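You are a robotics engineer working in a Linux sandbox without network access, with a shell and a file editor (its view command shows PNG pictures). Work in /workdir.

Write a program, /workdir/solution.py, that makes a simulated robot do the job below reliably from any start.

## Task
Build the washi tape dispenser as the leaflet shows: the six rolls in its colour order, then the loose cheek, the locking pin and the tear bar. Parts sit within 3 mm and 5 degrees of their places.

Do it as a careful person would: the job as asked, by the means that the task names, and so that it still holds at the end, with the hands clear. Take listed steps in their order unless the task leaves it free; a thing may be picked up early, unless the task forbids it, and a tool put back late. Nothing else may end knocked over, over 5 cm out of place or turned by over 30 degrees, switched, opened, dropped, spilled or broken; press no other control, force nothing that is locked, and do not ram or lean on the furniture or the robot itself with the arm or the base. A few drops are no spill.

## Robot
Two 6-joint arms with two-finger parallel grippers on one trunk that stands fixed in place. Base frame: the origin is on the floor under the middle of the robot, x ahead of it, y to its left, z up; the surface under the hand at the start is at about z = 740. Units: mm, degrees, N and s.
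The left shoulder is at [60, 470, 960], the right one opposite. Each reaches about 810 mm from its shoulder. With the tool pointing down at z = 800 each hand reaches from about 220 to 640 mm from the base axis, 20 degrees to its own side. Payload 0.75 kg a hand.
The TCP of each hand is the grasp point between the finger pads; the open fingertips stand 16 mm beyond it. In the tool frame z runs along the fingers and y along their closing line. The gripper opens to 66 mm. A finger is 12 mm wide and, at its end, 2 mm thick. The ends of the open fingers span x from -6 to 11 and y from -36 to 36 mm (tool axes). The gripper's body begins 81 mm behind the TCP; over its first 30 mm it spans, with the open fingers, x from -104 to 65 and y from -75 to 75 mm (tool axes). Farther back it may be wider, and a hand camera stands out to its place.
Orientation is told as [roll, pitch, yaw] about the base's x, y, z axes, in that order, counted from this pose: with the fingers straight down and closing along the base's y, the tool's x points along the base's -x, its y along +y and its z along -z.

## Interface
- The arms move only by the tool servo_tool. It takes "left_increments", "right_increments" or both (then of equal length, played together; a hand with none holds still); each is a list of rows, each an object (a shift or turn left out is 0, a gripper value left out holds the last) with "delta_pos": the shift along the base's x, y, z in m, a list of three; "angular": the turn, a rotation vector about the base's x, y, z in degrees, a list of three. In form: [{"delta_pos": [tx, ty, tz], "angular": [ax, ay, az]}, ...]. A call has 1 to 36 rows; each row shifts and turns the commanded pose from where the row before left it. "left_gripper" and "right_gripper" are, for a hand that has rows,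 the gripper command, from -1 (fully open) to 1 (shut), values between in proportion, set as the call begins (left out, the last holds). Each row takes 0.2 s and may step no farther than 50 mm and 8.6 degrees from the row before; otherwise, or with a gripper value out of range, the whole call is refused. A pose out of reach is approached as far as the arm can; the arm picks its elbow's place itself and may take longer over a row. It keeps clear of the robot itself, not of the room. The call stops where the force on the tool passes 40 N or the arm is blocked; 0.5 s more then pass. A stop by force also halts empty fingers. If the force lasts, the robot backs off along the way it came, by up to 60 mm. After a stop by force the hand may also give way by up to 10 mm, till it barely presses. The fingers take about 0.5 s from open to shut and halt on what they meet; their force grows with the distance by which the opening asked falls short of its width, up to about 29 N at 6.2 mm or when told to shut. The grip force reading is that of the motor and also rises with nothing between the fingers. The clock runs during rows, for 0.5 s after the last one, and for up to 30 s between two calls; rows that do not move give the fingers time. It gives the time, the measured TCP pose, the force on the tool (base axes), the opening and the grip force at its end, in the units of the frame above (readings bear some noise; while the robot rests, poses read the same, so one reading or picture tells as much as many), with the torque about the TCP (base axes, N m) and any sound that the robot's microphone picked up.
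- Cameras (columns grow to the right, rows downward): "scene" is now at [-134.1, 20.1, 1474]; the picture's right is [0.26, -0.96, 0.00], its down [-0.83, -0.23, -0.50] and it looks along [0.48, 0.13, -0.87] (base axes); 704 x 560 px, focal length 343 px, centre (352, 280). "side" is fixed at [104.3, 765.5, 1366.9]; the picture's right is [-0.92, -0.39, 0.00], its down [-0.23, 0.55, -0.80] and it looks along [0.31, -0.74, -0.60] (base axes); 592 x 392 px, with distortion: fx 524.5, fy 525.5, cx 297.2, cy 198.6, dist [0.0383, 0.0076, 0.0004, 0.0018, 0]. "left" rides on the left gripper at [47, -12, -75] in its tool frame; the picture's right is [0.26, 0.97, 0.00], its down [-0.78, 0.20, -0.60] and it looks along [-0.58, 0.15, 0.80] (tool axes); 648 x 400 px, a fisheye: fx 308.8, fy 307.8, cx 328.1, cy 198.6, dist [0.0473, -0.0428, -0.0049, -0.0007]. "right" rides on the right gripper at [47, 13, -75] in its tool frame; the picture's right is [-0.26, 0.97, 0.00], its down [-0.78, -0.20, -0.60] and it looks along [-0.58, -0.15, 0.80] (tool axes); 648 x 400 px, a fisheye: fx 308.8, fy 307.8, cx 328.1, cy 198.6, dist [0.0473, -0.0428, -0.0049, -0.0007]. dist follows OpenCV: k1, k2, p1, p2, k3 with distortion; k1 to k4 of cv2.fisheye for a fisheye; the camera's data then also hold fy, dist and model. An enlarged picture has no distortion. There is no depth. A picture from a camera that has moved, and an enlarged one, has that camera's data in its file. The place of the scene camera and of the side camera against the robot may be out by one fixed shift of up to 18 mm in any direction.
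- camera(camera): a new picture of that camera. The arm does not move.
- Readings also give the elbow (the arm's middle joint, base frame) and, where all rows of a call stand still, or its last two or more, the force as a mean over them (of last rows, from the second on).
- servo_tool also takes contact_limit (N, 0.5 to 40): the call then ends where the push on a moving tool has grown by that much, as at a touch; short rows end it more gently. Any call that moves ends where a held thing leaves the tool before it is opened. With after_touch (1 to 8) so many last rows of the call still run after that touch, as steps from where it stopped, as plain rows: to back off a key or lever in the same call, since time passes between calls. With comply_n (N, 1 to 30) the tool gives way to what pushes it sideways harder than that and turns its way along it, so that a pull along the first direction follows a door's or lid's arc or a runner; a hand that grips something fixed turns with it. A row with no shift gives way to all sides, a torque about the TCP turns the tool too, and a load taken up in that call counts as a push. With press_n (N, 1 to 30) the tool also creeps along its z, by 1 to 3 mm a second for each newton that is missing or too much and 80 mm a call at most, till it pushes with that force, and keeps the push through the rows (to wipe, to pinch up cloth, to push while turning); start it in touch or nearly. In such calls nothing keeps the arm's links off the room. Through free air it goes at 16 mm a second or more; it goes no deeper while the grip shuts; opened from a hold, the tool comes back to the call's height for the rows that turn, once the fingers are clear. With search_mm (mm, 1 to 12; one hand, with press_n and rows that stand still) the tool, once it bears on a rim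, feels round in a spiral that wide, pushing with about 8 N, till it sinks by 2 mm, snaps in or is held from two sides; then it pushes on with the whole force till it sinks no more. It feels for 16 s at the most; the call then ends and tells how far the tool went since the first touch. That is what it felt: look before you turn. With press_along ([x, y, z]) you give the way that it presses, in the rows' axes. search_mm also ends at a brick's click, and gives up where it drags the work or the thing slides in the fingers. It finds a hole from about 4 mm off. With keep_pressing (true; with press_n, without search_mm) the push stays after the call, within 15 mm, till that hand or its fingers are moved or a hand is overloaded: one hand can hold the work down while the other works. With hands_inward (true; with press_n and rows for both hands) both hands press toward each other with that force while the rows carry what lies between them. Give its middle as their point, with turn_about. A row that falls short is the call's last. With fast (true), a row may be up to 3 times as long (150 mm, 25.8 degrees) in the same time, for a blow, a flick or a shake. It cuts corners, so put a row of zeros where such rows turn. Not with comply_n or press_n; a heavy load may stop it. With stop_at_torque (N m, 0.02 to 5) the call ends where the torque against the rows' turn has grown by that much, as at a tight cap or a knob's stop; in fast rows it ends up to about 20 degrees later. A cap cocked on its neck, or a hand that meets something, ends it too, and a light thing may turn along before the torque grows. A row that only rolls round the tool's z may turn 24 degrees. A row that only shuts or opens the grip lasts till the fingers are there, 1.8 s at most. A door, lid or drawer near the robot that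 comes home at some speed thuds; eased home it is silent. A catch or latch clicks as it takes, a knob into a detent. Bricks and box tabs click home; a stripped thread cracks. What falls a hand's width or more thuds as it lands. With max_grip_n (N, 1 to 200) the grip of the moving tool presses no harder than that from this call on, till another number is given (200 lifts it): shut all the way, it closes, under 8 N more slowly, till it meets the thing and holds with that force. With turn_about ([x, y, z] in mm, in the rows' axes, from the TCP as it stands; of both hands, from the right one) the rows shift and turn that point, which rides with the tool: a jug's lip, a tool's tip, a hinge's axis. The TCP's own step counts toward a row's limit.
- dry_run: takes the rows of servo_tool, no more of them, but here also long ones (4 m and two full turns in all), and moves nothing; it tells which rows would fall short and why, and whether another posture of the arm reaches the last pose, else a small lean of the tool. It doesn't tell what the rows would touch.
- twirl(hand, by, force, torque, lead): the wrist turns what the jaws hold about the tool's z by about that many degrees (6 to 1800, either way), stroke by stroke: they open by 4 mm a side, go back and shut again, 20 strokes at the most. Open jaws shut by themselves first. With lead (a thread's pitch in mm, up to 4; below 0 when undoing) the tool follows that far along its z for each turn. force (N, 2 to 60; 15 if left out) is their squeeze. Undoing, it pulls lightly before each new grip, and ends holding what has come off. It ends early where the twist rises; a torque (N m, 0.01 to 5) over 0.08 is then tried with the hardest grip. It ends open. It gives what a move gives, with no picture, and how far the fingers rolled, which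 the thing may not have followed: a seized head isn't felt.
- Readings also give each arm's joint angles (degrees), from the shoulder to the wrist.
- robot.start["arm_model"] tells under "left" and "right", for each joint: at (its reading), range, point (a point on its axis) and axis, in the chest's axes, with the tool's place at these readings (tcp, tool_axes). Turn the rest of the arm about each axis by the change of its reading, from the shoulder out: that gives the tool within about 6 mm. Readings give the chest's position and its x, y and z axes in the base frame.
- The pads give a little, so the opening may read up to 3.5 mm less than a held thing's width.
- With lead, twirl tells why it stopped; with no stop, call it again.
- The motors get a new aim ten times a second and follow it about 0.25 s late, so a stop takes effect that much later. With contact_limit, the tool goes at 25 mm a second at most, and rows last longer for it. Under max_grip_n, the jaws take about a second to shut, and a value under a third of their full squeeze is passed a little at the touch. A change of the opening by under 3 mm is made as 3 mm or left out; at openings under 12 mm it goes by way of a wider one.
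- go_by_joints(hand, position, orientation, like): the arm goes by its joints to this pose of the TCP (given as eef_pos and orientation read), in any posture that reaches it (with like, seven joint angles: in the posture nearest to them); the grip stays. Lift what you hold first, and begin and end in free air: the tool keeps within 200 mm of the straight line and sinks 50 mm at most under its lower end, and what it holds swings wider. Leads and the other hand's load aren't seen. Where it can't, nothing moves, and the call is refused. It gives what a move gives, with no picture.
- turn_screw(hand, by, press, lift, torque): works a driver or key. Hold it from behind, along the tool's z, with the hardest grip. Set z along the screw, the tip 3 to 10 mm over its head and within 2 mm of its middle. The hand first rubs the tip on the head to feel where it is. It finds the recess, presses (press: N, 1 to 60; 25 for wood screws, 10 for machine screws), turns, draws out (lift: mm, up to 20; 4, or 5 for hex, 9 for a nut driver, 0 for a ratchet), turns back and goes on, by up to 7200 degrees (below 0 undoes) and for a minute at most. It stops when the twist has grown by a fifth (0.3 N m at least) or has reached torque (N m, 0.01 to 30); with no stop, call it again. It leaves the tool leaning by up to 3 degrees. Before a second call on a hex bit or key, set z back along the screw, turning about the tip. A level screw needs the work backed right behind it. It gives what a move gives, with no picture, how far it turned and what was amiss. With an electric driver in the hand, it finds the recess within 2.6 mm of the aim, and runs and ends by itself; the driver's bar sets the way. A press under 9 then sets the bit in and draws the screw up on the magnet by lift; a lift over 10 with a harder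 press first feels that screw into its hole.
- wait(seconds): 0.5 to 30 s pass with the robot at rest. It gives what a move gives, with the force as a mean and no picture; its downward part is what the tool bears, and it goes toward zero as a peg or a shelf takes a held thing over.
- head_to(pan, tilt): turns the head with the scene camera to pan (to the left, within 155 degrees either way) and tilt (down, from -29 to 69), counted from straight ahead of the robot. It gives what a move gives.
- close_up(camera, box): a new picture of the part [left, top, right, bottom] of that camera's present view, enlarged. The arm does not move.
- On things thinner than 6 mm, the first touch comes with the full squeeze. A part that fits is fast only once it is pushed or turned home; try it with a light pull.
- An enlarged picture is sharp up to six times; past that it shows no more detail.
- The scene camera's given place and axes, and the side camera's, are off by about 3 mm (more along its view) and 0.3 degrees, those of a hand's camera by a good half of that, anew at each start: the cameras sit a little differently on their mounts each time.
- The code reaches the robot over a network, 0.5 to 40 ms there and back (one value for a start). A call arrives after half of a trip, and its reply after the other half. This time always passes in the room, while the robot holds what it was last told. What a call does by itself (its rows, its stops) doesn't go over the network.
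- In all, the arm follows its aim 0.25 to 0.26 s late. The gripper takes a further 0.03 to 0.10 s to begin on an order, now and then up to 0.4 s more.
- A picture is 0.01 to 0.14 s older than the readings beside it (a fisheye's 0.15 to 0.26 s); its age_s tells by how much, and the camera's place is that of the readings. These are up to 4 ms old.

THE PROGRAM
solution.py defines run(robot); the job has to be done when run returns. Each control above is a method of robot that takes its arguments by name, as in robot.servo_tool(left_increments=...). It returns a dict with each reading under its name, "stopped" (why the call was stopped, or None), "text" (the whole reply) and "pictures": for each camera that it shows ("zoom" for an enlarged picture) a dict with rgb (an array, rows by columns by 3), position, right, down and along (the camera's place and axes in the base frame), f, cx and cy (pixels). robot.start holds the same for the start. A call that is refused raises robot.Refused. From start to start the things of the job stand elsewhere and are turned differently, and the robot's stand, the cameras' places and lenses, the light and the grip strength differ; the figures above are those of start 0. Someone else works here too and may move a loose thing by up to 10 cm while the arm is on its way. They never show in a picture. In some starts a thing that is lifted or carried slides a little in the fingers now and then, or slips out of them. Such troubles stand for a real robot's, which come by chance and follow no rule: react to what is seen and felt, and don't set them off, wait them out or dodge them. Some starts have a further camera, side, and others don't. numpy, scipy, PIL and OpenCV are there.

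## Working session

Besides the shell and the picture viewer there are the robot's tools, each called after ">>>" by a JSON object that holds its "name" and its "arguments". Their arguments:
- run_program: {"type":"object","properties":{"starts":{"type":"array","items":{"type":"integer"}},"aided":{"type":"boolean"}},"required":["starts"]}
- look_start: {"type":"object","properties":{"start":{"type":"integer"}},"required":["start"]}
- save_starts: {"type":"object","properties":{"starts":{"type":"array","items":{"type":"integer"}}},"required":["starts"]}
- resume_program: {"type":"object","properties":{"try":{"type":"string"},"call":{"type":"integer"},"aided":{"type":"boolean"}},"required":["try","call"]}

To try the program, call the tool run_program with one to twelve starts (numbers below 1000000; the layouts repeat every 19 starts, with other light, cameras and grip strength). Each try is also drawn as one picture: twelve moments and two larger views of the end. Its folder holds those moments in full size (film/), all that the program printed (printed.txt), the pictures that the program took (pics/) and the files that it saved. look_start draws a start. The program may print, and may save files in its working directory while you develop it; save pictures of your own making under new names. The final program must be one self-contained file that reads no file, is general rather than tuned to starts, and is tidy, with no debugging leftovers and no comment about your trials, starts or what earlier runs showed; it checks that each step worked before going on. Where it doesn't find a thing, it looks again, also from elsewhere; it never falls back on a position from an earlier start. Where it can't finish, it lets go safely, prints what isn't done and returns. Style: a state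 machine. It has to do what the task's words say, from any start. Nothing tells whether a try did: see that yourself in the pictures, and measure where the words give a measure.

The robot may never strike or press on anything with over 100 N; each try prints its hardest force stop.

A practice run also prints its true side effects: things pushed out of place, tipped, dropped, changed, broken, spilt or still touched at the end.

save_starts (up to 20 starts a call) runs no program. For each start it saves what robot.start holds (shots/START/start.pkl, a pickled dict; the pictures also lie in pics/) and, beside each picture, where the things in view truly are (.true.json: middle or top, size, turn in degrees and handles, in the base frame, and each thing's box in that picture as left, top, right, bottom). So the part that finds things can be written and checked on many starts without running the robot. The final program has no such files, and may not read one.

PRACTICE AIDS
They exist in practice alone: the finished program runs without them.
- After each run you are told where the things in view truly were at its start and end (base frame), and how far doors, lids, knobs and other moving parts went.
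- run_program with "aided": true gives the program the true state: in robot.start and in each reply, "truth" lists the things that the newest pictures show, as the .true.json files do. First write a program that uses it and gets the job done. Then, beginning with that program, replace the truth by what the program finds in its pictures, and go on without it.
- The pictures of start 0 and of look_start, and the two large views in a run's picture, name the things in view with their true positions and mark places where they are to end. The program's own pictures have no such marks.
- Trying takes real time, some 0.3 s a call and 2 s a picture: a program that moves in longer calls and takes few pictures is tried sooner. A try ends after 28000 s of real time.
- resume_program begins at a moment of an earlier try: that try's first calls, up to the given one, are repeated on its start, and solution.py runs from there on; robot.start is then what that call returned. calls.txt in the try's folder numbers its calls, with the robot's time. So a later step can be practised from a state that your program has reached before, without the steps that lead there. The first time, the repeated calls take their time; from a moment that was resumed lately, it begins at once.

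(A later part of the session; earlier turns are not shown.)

```bash
cd /workdir && ls -la . src && wc -l src/*.py && cat src/10_geom.py src/20_mesh.py
```

```text
.:
total 84480
drwxr-xr-x  7 agent agent     4096 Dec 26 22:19 .
drwxr-xr-x 22 root  root      4096 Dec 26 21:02 ..
-rw-r--r--  1 agent agent      788 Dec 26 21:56 c1.py
-rw-r--r--  1 agent agent     1176 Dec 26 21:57 c2.py
-rw-r--r--  1 agent agent      720 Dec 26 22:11 c3.py
-rw-r--r--  1 agent agent     1185 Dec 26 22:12 c4.py
-rw-r--r--  1 agent agent     1048 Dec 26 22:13 c5.py
-rw-r--r--  1 agent agent     1129 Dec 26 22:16 c6.py
-rw-r--r--  1 agent agent     8865 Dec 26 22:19 cal.py
-rw-r--r--  1 agent agent     2033 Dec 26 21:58 collect.py
-rw-r--r--  1 agent agent      581 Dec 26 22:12 dims.json
-rw-r--r--  1 agent agent     2271 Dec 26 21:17 ex.py
-rw-r--r--  1 agent agent     3524 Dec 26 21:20 kin.py
-rw-r--r--  1 agent agent     1073 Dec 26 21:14 lay.py
-rw-r--r--  1 agent agent      600 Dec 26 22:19 load.py
-rw-r--r--  1 agent agent      657 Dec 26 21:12 mont.py
-rw-r--r--  1 agent agent  1465250 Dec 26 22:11 pal.pkl
-rw-r--r--  1 agent agent     2041 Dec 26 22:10 pal.py
-rw-r--r--  1 agent agent     1316 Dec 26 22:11 pal2.py
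drwxr-xr-x  2 agent agent     4096 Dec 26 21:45 pics
drwxr-xr-x 24 agent agent     4096 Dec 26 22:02 runs
-rw-r--r--  1 agent agent     1944 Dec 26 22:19 s1.py
drwxr-xr-x 21 agent agent     4096 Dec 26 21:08 shots
-rw-r--r--  1 agent agent     5557 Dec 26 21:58 solution.py
drwxr-xr-x  2 agent agent     4096 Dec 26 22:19 src
drwxr-xr-x  3 agent agent     4096 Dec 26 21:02 start0
-rw-r--r--  1 agent agent      614 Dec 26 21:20 t1.py
-rw-r--r--  1 agent agent      458 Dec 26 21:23 t2.py
-rw-r--r--  1 agent agent     2182 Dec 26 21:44 t3.py
-rw-r--r--  1 agent agent 54919404 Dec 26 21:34 views1.pkl
-rw-r--r--  1 agent agent 29984257 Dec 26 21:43 views2.pkl
-rw-r--r--  1 agent agent      600 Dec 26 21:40 vm.py

src:
total 60
drwxr-xr-x 2 agent agent  4096 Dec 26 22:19 .
drwxr-xr-x 7 agent agent  4096 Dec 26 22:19 ..
-rw-r--r-- 1 agent agent  2030 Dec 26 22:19 10_geom.py
-rw-r--r-- 1 agent agent  3648 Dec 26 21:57 20_mesh.py
-rw-r--r-- 1 agent agent  1740 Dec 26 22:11 25_palette.py
-rw-r--r-- 1 agent agent  4196 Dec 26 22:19 27_parts.py
-rw-r--r-- 1 agent agent 13805 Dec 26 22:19 30_vision.py
-rw-r--r-- 1 agent agent 13068 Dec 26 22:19 40_world.py
   80 src/10_geom.py
   78 src/20_mesh.py
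   25 src/25_palette.py
   88 src/27_parts.py
  248 src/30_vision.py
  244 src/40_world.py
  763 total
"""Builds the washi tape dispenser: six rolls in the leaflet's order, cheek, pin and tear bar.

Every part has a small polygon model. Models are fitted to enlarged pictures, first of the head
camera to find things, then of the hand cameras to set a held part against the stand. Lengths are
in mm, angles in degrees, poses are 4x4 matrices in the base frame.
"""
import itertools
from dataclasses import dataclass

import cv2
import numpy as np
from scipy.spatial.transform import Rotation


# ---------------------------------------------------------------- poses

def unit(v):
    return np.asarray(v, float) / (np.linalg.norm(v) + 1e-12)


def rot(vector):
    """Rotation matrix of a rotation vector in degrees."""
    return cv2.Rodrigues(np.radians(np.asarray(vector, float)))[0]


def rotvec(matrix):
    return Rotation.from_matrix(matrix[:3, :3]).as_rotvec(degrees=True)


def pose(position=(0, 0, 0), rotation=None):
    out = np.eye(4)
    out[:3, 3] = position
    if rotation is not None:
        out[:3, :3] = rotation
    return out


def shift(x=0.0, y=0.0, z=0.0):
    return pose((x, y, z))


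def turn(x=0.0, y=0.0, z=0.0):
    return pose(rotation=rot((x, y, z)))


def inv(t):
    return pose(-t[:3, :3].T @ t[:3, 3], t[:3, :3].T)


def apply(t, points):
    return np.asarray(points, float) @ t[:3, :3].T + t[:3, 3]


def change(a, b):
    """The step from one pose to another as six numbers: shift, then rotation vector."""
    return np.r_[b[:3, 3] - a[:3, 3], rotvec(b[:3, :3] @ a[:3, :3].T)]


def changed(a, step):
    return pose(a[:3, 3] + step[:3], rot(step[3:]) @ a[:3, :3])


def gap(a, b):
    """Distance and angle between two poses."""
    return np.linalg.norm(change(a, b).reshape(2, 3), axis=1)


def yaw_of(t):
    return np.degrees(np.arctan2(t[1, 0], t[0, 0]))


def angle(a, b):
    return np.degrees(np.arccos(np.clip(unit(a) @ unit(b), -1, 1)))


def swing(a, b):
    """The smallest rotation that takes direction a to direction b."""
    return rot(unit(np.cross(a, b)) * angle(a, b))


# ---------------------------------------------------------------- models

MATERIALS = ('grey', 'black', 'teal', 'wood', 'walnut', 'brass',
             'blue', 'yellow', 'red', 'green', 'purple', 'orange')
GREY, BLACK, TEAL, WOOD, WALNUT, BRASS = range(6)
COLOURS = MATERIALS[6:]


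class Mesh:
    """Closed solids of flat faces. A solid is a list of equally long rings joined by quads."""

    def __init__(self, *solids):
        points, faces = np.zeros((0, 3)), []
        for rings, paint, closed in solids:
            count, size = np.shape(rings)[:2]
            own, index = np.unique(np.concatenate(rings), axis=0, return_index=True, return_inverse=True)[1:]
            index = own[index].reshape(count, size) + len(points)
            points, paint = np.vstack([points, *rings]), np.broadcast_to(paint, count)
            hull = [(index[np.ix_([i, (i + 1) % count], [j, (j + 1) % size])].ravel()[[0, 1, 3, 2]], paint[i])
                    for i in range(count - (not closed)) for j in range(size)]
            if not closed:
                hull += [(index[0, ::-1], paint[0]), (index[-1], paint[-1])]
            way = 1 if sum(self.area(points[f]) @ points[f[0]] for f, _ in hull) > 0 else -1
            corners = [frozenset(f) for f, _ in hull]
            faces += [(f[::way], p) for f, p in hull if corners.count(frozenset(f)) == 1]
        self.points, self.faces, self.paint = points, [f for f, _ in faces], np.array([p for _, p in faces])
        self.normals = np.array([unit(self.area(self.points[f])) for f in self.faces])
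        self.anchors = np.array([f[0] for f in self.faces])
        shared = {}
        for k, face in enumerate(self.faces):
            for a, b in zip(face, np.roll(face, -1)):
                shared.setdefault((min(a, b), max(a, b)), []).append(k)
        self.edges, self.sides = np.array(list(shared)), np.array(list(shared.values()))
        one, other = self.sides.T
        self.marked = ((self.normals[one] * self.normals[other]).sum(1) < 0.5) | (self.paint[one] != self.paint[other])

    @staticmethod
    def area(polygon):
        return np.cross(polygon, np.roll(polygon, -1, 0)).sum(0)


def rounded(corners, steps=4):
    """Outline through corners (u, v, radius), each rounded by its radius."""
    out = []
    for before, here, after in zip(np.roll(corners, 1, 0), np.array(corners, float), np.roll(corners, -1, 0)):
        if here[2] == 0:
            out.append(here[:2])
            continue
        a, b = unit(before[:2] - here[:2]), unit(after[:2] - here[:2])
        half = np.radians(angle(a, b)) / 2
        centre = here[:2] + unit(a + b) * here[2] / np.sin(half)
        ends = [here[:2] + d * here[2] / np.tan(half) - centre for d in (a, b)]
        out += [centre + here[2] * unit(ends[0] * (1 - s) + ends[1] * s) for s in np.linspace(0, 1, steps + 1)]
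    return np.array(out)


def oblong(u, v, radius=0.0):
    return rounded([(-u, -v, radius), (u, -v, radius), (u, v, radius), (-u, v, radius)], 3)


def circle(radius, count=32):
    a = np.arange(count) * 2 * np.pi / count
    return radius * np.c_[np.cos(a), np.sin(a)]


def solid(axis, sections, paint, at=(0, 0, 0), closed=False):
    """A solid along an axis from sections (place on the axis, outline in the other two axes)."""
    return [np.insert(outline, axis, s, axis=1) + at for s, outline in sections], paint, closed


def lathe(axis, profile, paint, at=(0, 0, 0), closed=False):
    return solid(axis, [(s, circle(r)) for s, r in profile], paint, at, closed)


def cuboid(size, paint, at):
    return solid(2, [(s * size[2] / 2, oblong(size[0] / 2, size[1] / 2)) for s in (-1, 1)], paint, at)
```

```bash
cd /workdir && cat src/25_palette.py | cut -c1-200 && cat src/27_parts.py src/30_vision.py
```

```text
# Tones of each material, counted from the table's: mean, spread and the three correlations.
PALETTE = (
    ('grey', (0.00, 0.00, -0.14), (0.019, 0.024, 0.165), (-0.25, -0.11, 0.10)),
    ('grey', (0.03, -0.04, -0.66), (0.035, 0.045, 0.217), (-0.72, -0.17, 0.17)),
    ('black', (0.02, 0.00, -1.67), (0.030, 0.036, 0.286), (0.10, -0.16, 0.18)),
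    ('teal', (-0.21, 0.04, -0.87), (0.039, 0.027, 0.225), (-0.13, -0.05, 0.43)),
    ('wood', (0.26, -0.32, -0.54), (0.033, 0.054, 0.246), (-0.71, -0.17, 0.20)),
    ('walnut', (0.23, -0.14, -1.18), (0.057, 0.070, 0.265), (-0.82, -0.25, 0.22)),
    ('brass', (0.41, -0.91, -1.42), (0.071, 0.104, 0.254), (-0.28, -0.85, 0.19)),
    ('brass', (0.24, -0.76, -0.53), (0.019, 0.050, 0.168), (-0.32, -0.30, 0.19)),
    ('blue', (-0.27, 0.38, -0.67), (0.054, 0.049, 0.331), (-0.79, 0.51, -0.43)),
    ('blue', (-0.39, 0.47, -0.59), (0.055, 0.038, 0.161), (-0.73, 0.13, -0.01)),
    ('yellow', (0.17, -0.79, -0.47), (0.029, 0.106, 0.337), (-0.65, -0.72, 0.52)),
    ('yellow', (0.17, -0.92, -0.30), (0.021, 0.075, 0.180), (-0.27, -0.49, 0.21)),
    ('red', (0.85, -0.05, -0.68), (0.133, 0.031, 0.183), (-0.30, -0.52, 0.45)),
    ('red', (0.94, -0.07, -1.25), (0.060, 0.030, 0.310), (-0.21, 0.55, -0.26)),
    ('green', (-0.41, -0.35, -0.71), (0.052, 0.042, 0.295), (0.68, 0.30, 0.49)),
    ('green', (-0.54, -0.42, -0.63), (0.037, 0.035, 0.174), (0.57, -0.04, 0.28)),
    ('purple', (0.29, 0.46, -0.64), (0.056, 0.070, 0.380), (0.82, -0.78, -0.55)),
    ('purple', (0.35, 0.59, -0.49), (0.031, 0.045, 0.154), (0.70, -0.19, -0.03)),
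    ('orange', (0.55, -0.63, -0.91), (0.053, 0.115, 0.351), (-0.83, -0.54, 0.30)),
    ('orange', (0.55, -0.67, -0.44), (0.037, 0.114, 0.169), (-0.82, -0.51, 0.54)),
)


# ---------------------------------------------------------------- the things of the job

TABLE = 740.0
# The stand's x runs along the axle from the fixed cheek to the tenon; the slots lie toward -y.
AXLE = shift(0, 7, 56)
ROLL_PLACES = [AXLE @ shift(x, 0, -1.7) for x in -51.8 + 15.71 * np.arange(6)]
CHEEK_PLACE, PIN_PLACE, BAR_PLACE = AXLE @ shift(43), shift(55.2, 7, 12), shift(-12.5, -32, 44)
CHEEK_OUTLINE = rounded([(-50, -44, 0), (30, -44, 0), (30, 28, 11.6), (-24.1, 28, 7.9), (-28, 6, 0), (-36.3, 6, 1.9),
                         (-36.3, -6, 0), (-41.7, -6, 0), (-41.7, 6, 1.9), (-50, 6, 1.9)])
SHEET = turn(x=62)


@dataclass(eq=False)
class Kind:
    """What is known of a sort of thing.

    blocks: (centre, half size, rounding about x) of the room it takes. lies: how it can rest, above
    the table. period: the turn about the vertical that leaves it alike. wobble: its tilt at rest.
    """
    mesh: Mesh
    blocks: list
    material: int
    lies: list
    period: float = 360.0
    wobble: float = 0.1


def stand_kind():
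    at = AXLE[:3, 3]
    plate = [(z, oblong(87.5 - cut, 49 - cut, 3.8 - cut))
             for z, cut in ((0, 3.5), (1.05, 1.05), (3.5, 0), (8.5, 0), (10.95, 1.05), (12, 3.5))]
    mesh = Mesh(solid(2, plate, TEAL), solid(0, [(-76, CHEEK_OUTLINE), (-60, CHEEK_OUTLINE)], WOOD, at),
                lathe(0, [(-60, 13.6), (32, 13.6), (35, 10.6)], WOOD, at),
                solid(0, [(x, oblong(h, h, 0.8)) for x, h in ((35, 9.1), (67.5, 9.1), (70, 6.6))], WOOD, at),
                lathe(2, [(8, 3.65), (9.15, 3.65)], WALNUT, at + (55.2, 0, 0)))
    blocks = [((0, 0, 6), (87.5, 49, 6), 0), ((-68, 9, 48), (8, 28, 36), 8), ((-68, -31, 37), (8, 12, 25), 0),
              ((-12.5, 7, 56), (47.5, 13.5, 13.5), 13.5), ((52.5, 7, 56), (17.5, 9, 9), 0)]
    return Kind(mesh, blocks, TEAL, [shift()])


def roll_kind(colour):
    paint = MATERIALS.index(colour)
    section = [(-7.5, 15.35), (-7.5, 16.3), (-7.5, 22.2), (7.5, 22.2), (7.5, 16.3), (7.5, 15.35)]
    mesh = Mesh(lathe(0, section, [GREY, paint, paint, paint, GREY, GREY], closed=True))
    lies = [shift(z=27), shift(z=22.2), shift(z=7.5) @ turn(y=-90)]
    return Kind(mesh, [((0, 0, 0), (7.5, 22, 22), 22)], paint, lies, 180, 1.0)


def cheek_kind():
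    hole = [(-9.6, -44), (-9.6, -9.6), (-9.6, 9.6), (9.6, 9.6), (9.6, -9.6), (-9.6, -9.6), (-9.6, -44)]
    outline = np.vstack([CHEEK_OUTLINE[:1], hole, CHEEK_OUTLINE[1:]])
    lies = [shift(z=44), shift(z=8) @ turn(y=90), shift(z=8) @ turn(y=-90), shift(z=30) @ turn(x=-90)]
    return Kind(Mesh(solid(0, [(-8, outline), (8, outline)], WOOD)),
                [((0, 2, -8), (8, 28, 36), 8), ((0, -38, -19), (8, 12, 25), 0)], WOOD, lies)


def pin_kind():
    mesh = Mesh(lathe(2, [(0, 0.9), (1.1, 2.2), (3.6, 2.95), (76.5, 2.95)], BRASS),
                lathe(2, [(76.5, 8), (89, 8), (90.2, 7.75), (91.1, 7.1), (91.75, 6.2), (92, 5)], WALNUT))
    return Kind(mesh, [((0, 0, 38), (3, 3, 38), 0), ((0, 0, 84), (8, 8, 8), 0)], BRASS,
                [shift(z=4), shift(z=3) @ turn(y=86.2)], 360, 1.5)


def bar_kind():
    outline = np.array([(-69, 32), (-69, 6), (-45, 6), (-45, 0), (45, 0), (45, 6), (69, 6), (69, 32)], float)
    return Kind(Mesh(solid(1, [(-2, outline), (2, outline)], BRASS)),
                [((0, 0, 19), (69, 2, 13), 0), ((0, 0, 3), (45, 2, 3), 0)], BRASS,
                [shift(z=20), shift(z=2) @ turn(x=90)], 360, 1.0)


def rest_kind():
    half = np.array([(26, 0), (26, 4.6), (21.5, 4.6), (21.5, 10), (13.4, 10), (13.4, 4.6)])
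    outline = np.vstack([half, half[::-1] * (-1, 1)])
    return Kind(Mesh(solid(0, [(-85, outline), (85, outline)], WALNUT)),
                [((0, 0, 2.5), (85, 26, 2.5), 0), ((0, 0, 5), (85, 21.5, 5), 0)], WALNUT, [shift()], 180)


def block_kind():
    return Kind(Mesh(cuboid((195, 44, 26), WALNUT, (0, 0, 13))), [((0, 0, 13), (97.5, 22, 13), 0)], WALNUT,
                [shift()], 180)


def leaflet_kind():
    outline = np.array([(0, 0), (193, 0), (141, 265)], float)
    blocks = [((0, 100 + z * 0.27, z), (210, 95 - z * 0.27 + 5, 10), 0) for z in range(10, 271, 20)]
    return Kind(Mesh(solid(0, [(-210, outline), (210, outline)], GREY)), blocks, GREY, [shift()])


# ---------------------------------------------------------------- pictures

class Node:
    """A frame that rides on its parent: a thing with a model, a hand or a camera."""

    def __init__(self, name, local, parent=None, mesh=None):
        self.name, self.local, self.parent, self.mesh = name, local, parent, mesh

    @property
    def pose(self):
        return self.local if self.parent is None else self.parent.pose @ self.local

    def put(self, where, parent=None):
        self.parent = parent
        self.local = where if parent is None else inv(parent.pose) @ where

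    def rides_on(self, node):
        return self is node or (self.parent is not None and self.parent.rides_on(node))


def camera_pose(picture):
    axes = np.array([picture['right'], picture['down'], picture['along']], float).T
    u, _, v = np.linalg.svd(axes)
    return pose(picture['position'], u @ v)


def tones(rgb):
    """Per pixel: log red over green, log blue over green, log brightness."""
    level = np.log(np.asarray(rgb, np.float32) + 8)
    red, green, blue = np.moveaxis(level, -1, 0)
    return np.stack([red - green, blue - green, (red + 2 * green + blue) / 4], -1)


def classify(tone):
    """Share of each material in explaining tones that are counted from the table's."""
    flat = tone.reshape(-1, 3)
    out = np.zeros((len(MATERIALS), len(flat)), np.float32)
    for name, mean, spread, ties in PALETTE:
        cov = np.eye(3)
        cov[[0, 0, 1], [1, 2, 2]] = cov[[1, 2, 2], [0, 0, 1]] = ties
        root = np.linalg.inv(np.linalg.cholesky(cov * np.outer(spread, spread))).astype(np.float32)
        d = (flat - np.float32(mean)) @ root.T
        out[MATERIALS.index(name)] += np.prod(np.diag(root)) / (1 + np.einsum('ij,ij->i', d, d) / 8) ** 6
    out /= out.sum(0) + 1e-4
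    return out.reshape((-1,) + tone.shape[:-1])


class View:
    """An enlarged picture, white-balanced on the table, and the camera frame that took it."""

    def __init__(self, picture, camera, white):
        self.camera, self.rgb = camera, picture['rgb']
        self.f, self.centre = picture['f'], np.array([picture['cx'], picture['cy']]) - 0.5
        self.size = np.array(self.rgb.shape[1::-1])
        self.tone = tones(cv2.GaussianBlur(np.float32(self.rgb), (0, 0), 0.9))
        self.tone -= self.table_tone(white)
        self.share = classify(self.tone)

    def table_tone(self, white):
        tone = self.tone[::6, ::6].reshape(-1, 3)
        plain = tone[(np.linalg.norm(tone[:, :2] - white[:2], axis=1) < 0.12) & (tone[:, 2] > white[2] - 0.6)]
        return np.median(plain, 0) if len(plain) > 300 else white

    def pixels(self, local):
        return self.f * local[..., :2] / np.maximum(local[..., 2:], 1e-3) + self.centre

    def project(self, points):
        return self.pixels(apply(inv(self.camera.pose), points))

    def on_level(self, pixels, height):
        """Where the rays of these pixels meet a level plane."""
        camera = self.camera.pose
        flat = (np.asarray(pixels, float) - self.centre) / self.f
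        rays = np.insert(flat, 2, 1.0, axis=-1) @ camera[:3, :3].T
        return camera[:3, 3] + rays * (height - camera[2, 3]) / np.minimum(rays[..., 2:], -1e-3)

    def render(self, things, scale=1.0):
        """Inverse depth, material and index of the thing for each pixel (-1 where there is none)."""
        width, height = (self.size * scale).astype(int)
        near = np.zeros((height, width), np.float32)
        paint, owner = np.full((2, height, width), -1, np.int8)
        f, centre = self.f * scale, (self.centre + 0.5) * scale - 0.5
        xs, ys = np.float32((np.arange(width) - centre[0]) / f), np.float32((np.arange(height) - centre[1]) / f)
        for number, thing in enumerate(things):
            t, mesh = inv(self.camera.pose) @ thing.pose, thing.mesh
            points, normals = apply(t, mesh.points), mesh.normals @ t[:3, :3].T
            flat = f * points[:, :2] / np.maximum(points[:, 2:], 8) + centre
            if points[:, 2].max() < 8 or (flat.max(0) < 0).any() or (flat.min(0) > (width, height)).any():
                continue
            offsets = (normals * points[mesh.anchors]).sum(1)
            fixed, depths = np.round(flat * 8).astype(np.int32), np.maximum(points[:, 2], 8).tolist()
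            for k in np.flatnonzero(offsets < -1e-3):
                corners = fixed[mesh.faces[k]]
                x, y, w, h = cv2.boundingRect(corners >> 3)
                x0, y0, x1, y1 = max(x, 0), max(y, 0), min(x + w + 1, width), min(y + h + 1, height)
                if x1 <= x0 or y1 <= y0:
                    continue
                mask = cv2.fillPoly(np.zeros((y1 - y0, x1 - x0), np.uint8), [corners - (8 * x0, 8 * y0)], 1, shift=3)
                a, b, c = (normals[k] / offsets[k]).tolist()
                own = [depths[i] for i in mesh.faces[k]]
                value = np.minimum(a * xs[x0:x1] + (b * ys[y0:y1] + c)[:, None], 1 / min(own))
                box = np.s_[y0:y1, x0:x1]
                wins = (value > near[box]) & mask.view(bool)
                near[box][wins], paint[box][wins], owner[box][wins] = value[wins], mesh.paint[k], number
        return near, paint, owner

    def best_shift(self, things, wanted, limit, scale=0.25):
        """The shift in pixels that best lays the wanted things on their materials, and its gain."""
        _, paint, owner = self.render(things, scale)
        own = np.isin(owner, [things.index(thing) for thing in wanted])
        pad = int(limit * scale)
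        score = np.zeros((2 * pad + 1, 2 * pad + 1), np.float32)
        small = lambda layer: cv2.resize(layer, paint.shape[::-1], interpolation=cv2.INTER_AREA)
        for k in np.unique(paint[own & (paint > BLACK)]):
            proof = (1.6 * small(self.share[k]) + 0.6 * small(self.share[BLACK]) - 0.6) * (own | (paint != k))
            score += cv2.matchTemplate(np.pad(proof, pad), np.float32(own & (paint == k)), cv2.TM_CCORR)
        score -= 0.02 * np.hypot(*np.mgrid[-pad:pad + 1, -pad:pad + 1])
        best = np.unravel_index(score.argmax(), score.shape)
        return (np.array(best[::-1]) - pad) / scale, float(score[best])

    def contours(self, things, wanted):
        """Points on the visible edges of the wanted things, with the materials on their two sides."""
        near, paint, _ = self.render(things)
        farthest, out = cv2.erode(near, np.ones((3, 3), np.uint8)), []
        for thing in wanted:
            t, mesh = inv(self.camera.pose) @ thing.pose, thing.mesh
            points = apply(t, mesh.points)
            front = ((mesh.normals @ t[:3, :3].T * points[mesh.anchors]).sum(1) < 0)[mesh.sides]
            shown = (front[:, 0] != front[:, 1]) | (front.all(1) & mesh.marked)
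            edges = mesh.edges[shown & (points[mesh.edges, 2] > 8).all(1)]
            span = np.diff(self.pixels(points)[edges], axis=1)[:, 0]
            length = np.linalg.norm(span, axis=1) + 1e-6
            count = np.clip(np.round(length / 5), 1, 150).astype(int)
            which = np.repeat(np.arange(len(edges)), count)
            along = (np.arange(len(which)) - (np.cumsum(count) - count)[which] + 0.5) / count[which]
            ends = mesh.points[edges[which]]
            model = ends[:, 0] + along[:, None] * (ends[:, 1] - ends[:, 0])
            local = apply(t, model)
            at, normal = self.pixels(local), (span[:, ::-1] * (1, -1) / length[:, None])[which]
            keep = np.flatnonzero(((at > 5) & (at < self.size - 6)).all(1))
            look = lambda image, step: image[tuple(np.round(at[keep] + step * normal[keep]).astype(int).T[::-1])]
            keep = keep[look(farthest, 0) * (local[keep, 2] - 0.6) < 1]
            sides = np.maximum(np.c_[look(paint, -3), look(paint, 3)], GREY)
            keep, sides = keep[(sides != BLACK).all(1)], sides[(sides != BLACK).all(1)]
            step = np.abs(look(near, -3) - look(near, 3)) * local[keep, 2] ** 2
            if len(keep):
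                out.append(Contour(self, thing, model[keep], normal[keep], sides,
                                   np.minimum(length / count / 5, 1)[which][keep], step))
                out[-1].source = edges[which][keep], along[keep]
        return out


class Contour:
    """Edge points of one thing in one view, and where the picture shows them."""

    def __init__(self, view, thing, model, normal, sides, weight, step):
        self.view, self.thing, self.model, self.normal, self.sides = view, thing, model, normal, sides
        self.plain = sides[:, 0] == sides[:, 1]
        self.weight = weight * np.where(self.plain, np.where(step > 4, 0.4, 0.2), 1.0)

    def match(self, reach):
        """Searches across each edge for the step that best parts its two materials."""
        view, count = self.view, len(self.model)
        at = view.project(apply(self.thing.pose, self.model))
        steps = np.arange(-reach - 4, reach + 5)
        line = at[:, None] + steps[:, None] * self.normal[:, None]
        aside = 1.5 * (self.normal[:, ::-1] * (1, -1))[:, None]
        read = lambda image, where: cv2.remap(image, np.float32(where), None, cv2.INTER_LINEAR, None, cv2.BORDER_REPLICATE)
        level = np.float32(view.rgb)
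        level = sum(read(level, line + k * aside) for k in (-1, 0, 1)) / 3
        level = cv2.GaussianBlur(level, (5, 1), 0.9)
        slope = np.linalg.norm(level[:, 5:-3] - level[:, 3:-5], axis=2) / (level.mean((1, 2))[:, None] + 15)
        share = np.array([read(layer, line) for layer in view.share])
        before = lambda p: sum(p[:, k:k + 2 * reach + 1] for k in range(3)) / 3
        after = lambda p: sum(p[:, 6 + k:6 + k + 2 * reach + 1] for k in range(3)) / 3
        first, second = (share[self.sides[:, k], np.arange(count)] for k in (0, 1))
        parting = (before(first) - after(first) + after(second) - before(second)) / 2
        parting = np.where(self.plain[:, None], 0.6 * np.minimum(before(first), after(first)), parting)
        dark = np.maximum(before(share[BLACK]), after(share[BLACK]))
        peak = np.zeros_like(slope, bool)
        peak[:, 1:-1] = (slope[:, 1:-1] >= slope[:, :-2]) & (slope[:, 1:-1] > slope[:, 2:])
        quality = peak * np.clip(parting, 0, 1) * np.clip((slope - 0.03) / 0.12, 0, 1) * (dark < 0.5)
        best = (quality * np.sqrt(slope) / (1 + (steps[4:-4] / reach) ** 2)).argmax(1).clip(1, 2 * reach - 1)
        a, b, c = (slope[np.arange(count), best + k] for k in (-1, 0, 1))
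        offset = best - reach + np.clip((c - a) / np.maximum(4 * b - 2 * a - 2 * c, 1e-6), -0.5, 0.5)
        self.quality = np.clip(quality[np.arange(count), best] * 2.5, 0, 1)
        self.found = at + offset[:, None] * self.normal
        self.open = dark[:, reach] < 0.5

    def misses(self):
        """Pixels between model and picture across each edge, the points, and the pixels' slope by them."""
        view = self.view
        points = apply(self.thing.pose, self.model)
        camera = view.camera.pose
        local = apply(inv(camera), points)
        miss = ((view.pixels(local) - self.found) * self.normal).sum(1)
        slope = np.c_[self.normal, -(self.normal * local[:, :2]).sum(1) / local[:, 2]] * view.f / local[:, 2:]
        return miss, points, slope @ camera[:3, :3].T

    def jacobian(self, nodes, points, slope):
        blocks = []
        for node in nodes:
            sign = int(self.thing.rides_on(node)) - int(self.view.camera.rides_on(node))
            axes = sign * (np.eye(3) if node.parent is None else node.parent.pose[:3, :3])
            blocks += [slope @ axes, np.radians(np.cross(points - node.pose[:3, 3], slope) @ axes)]
        return np.hstack(blocks)


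class Fit:
    """Moves the free frames till the edges of the wanted things lie on those in the views.

    free gives for each frame how far it may be off (mm and degrees, in its parent's axes), counted
    from where it is now or from the local pose given for it in origins.
    """

    def __init__(self, views, things, wanted, free, reaches=(14, 9, 5, 3), origins=None):
        nodes = list(free)
        origin = [(origins or {}).get(node, node.local) for node in nodes]
        stiffness = 1 / np.maximum(np.concatenate([free[node] for node in nodes]), 1e-3) ** 2
        for reach in reaches:
            self.contours = [c for view in views for c in view.contours(things, wanted)]
            for scale in (reach / 2, reach / 3.5):
                for contour in self.contours:
                    contour.match(reach)
                for _ in range(3):
                    normal = np.diag(stiffness)
                    pull = stiffness * np.concatenate([change(o, n.local) for o, n in zip(origin, nodes)])
                    for contour in self.contours:
                        miss, points, slope = contour.misses()
                        rows = contour.jacobian(nodes, points, slope)
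                        weight = 0.5 * contour.weight * contour.quality / (1 + (miss / scale) ** 2) ** 2
                        normal += rows.T @ (rows * weight[:, None])
                        pull += rows.T @ (weight * miss)
                    for node, step in zip(nodes, np.linalg.solve(normal, -pull).reshape(-1, 6)):
                        node.local = changed(node.local, step)
        self.doubt = dict(zip(nodes, np.sqrt(np.diag(np.linalg.inv(normal))).reshape(-1, 6)))

    def support(self, thing):
        """The share of the thing's unhidden outline that the pictures bear out, and its length in pixels."""
        agreed = total = 0.0
        for contour in self.contours:
            if contour.thing is thing:
                weight = contour.weight * contour.open * ~contour.plain
                agreed += weight @ (contour.quality / (1 + (contour.misses()[0] / 1.8) ** 4))
                total += weight.sum()
        return agreed / (total + 2), 5 * agreed
```

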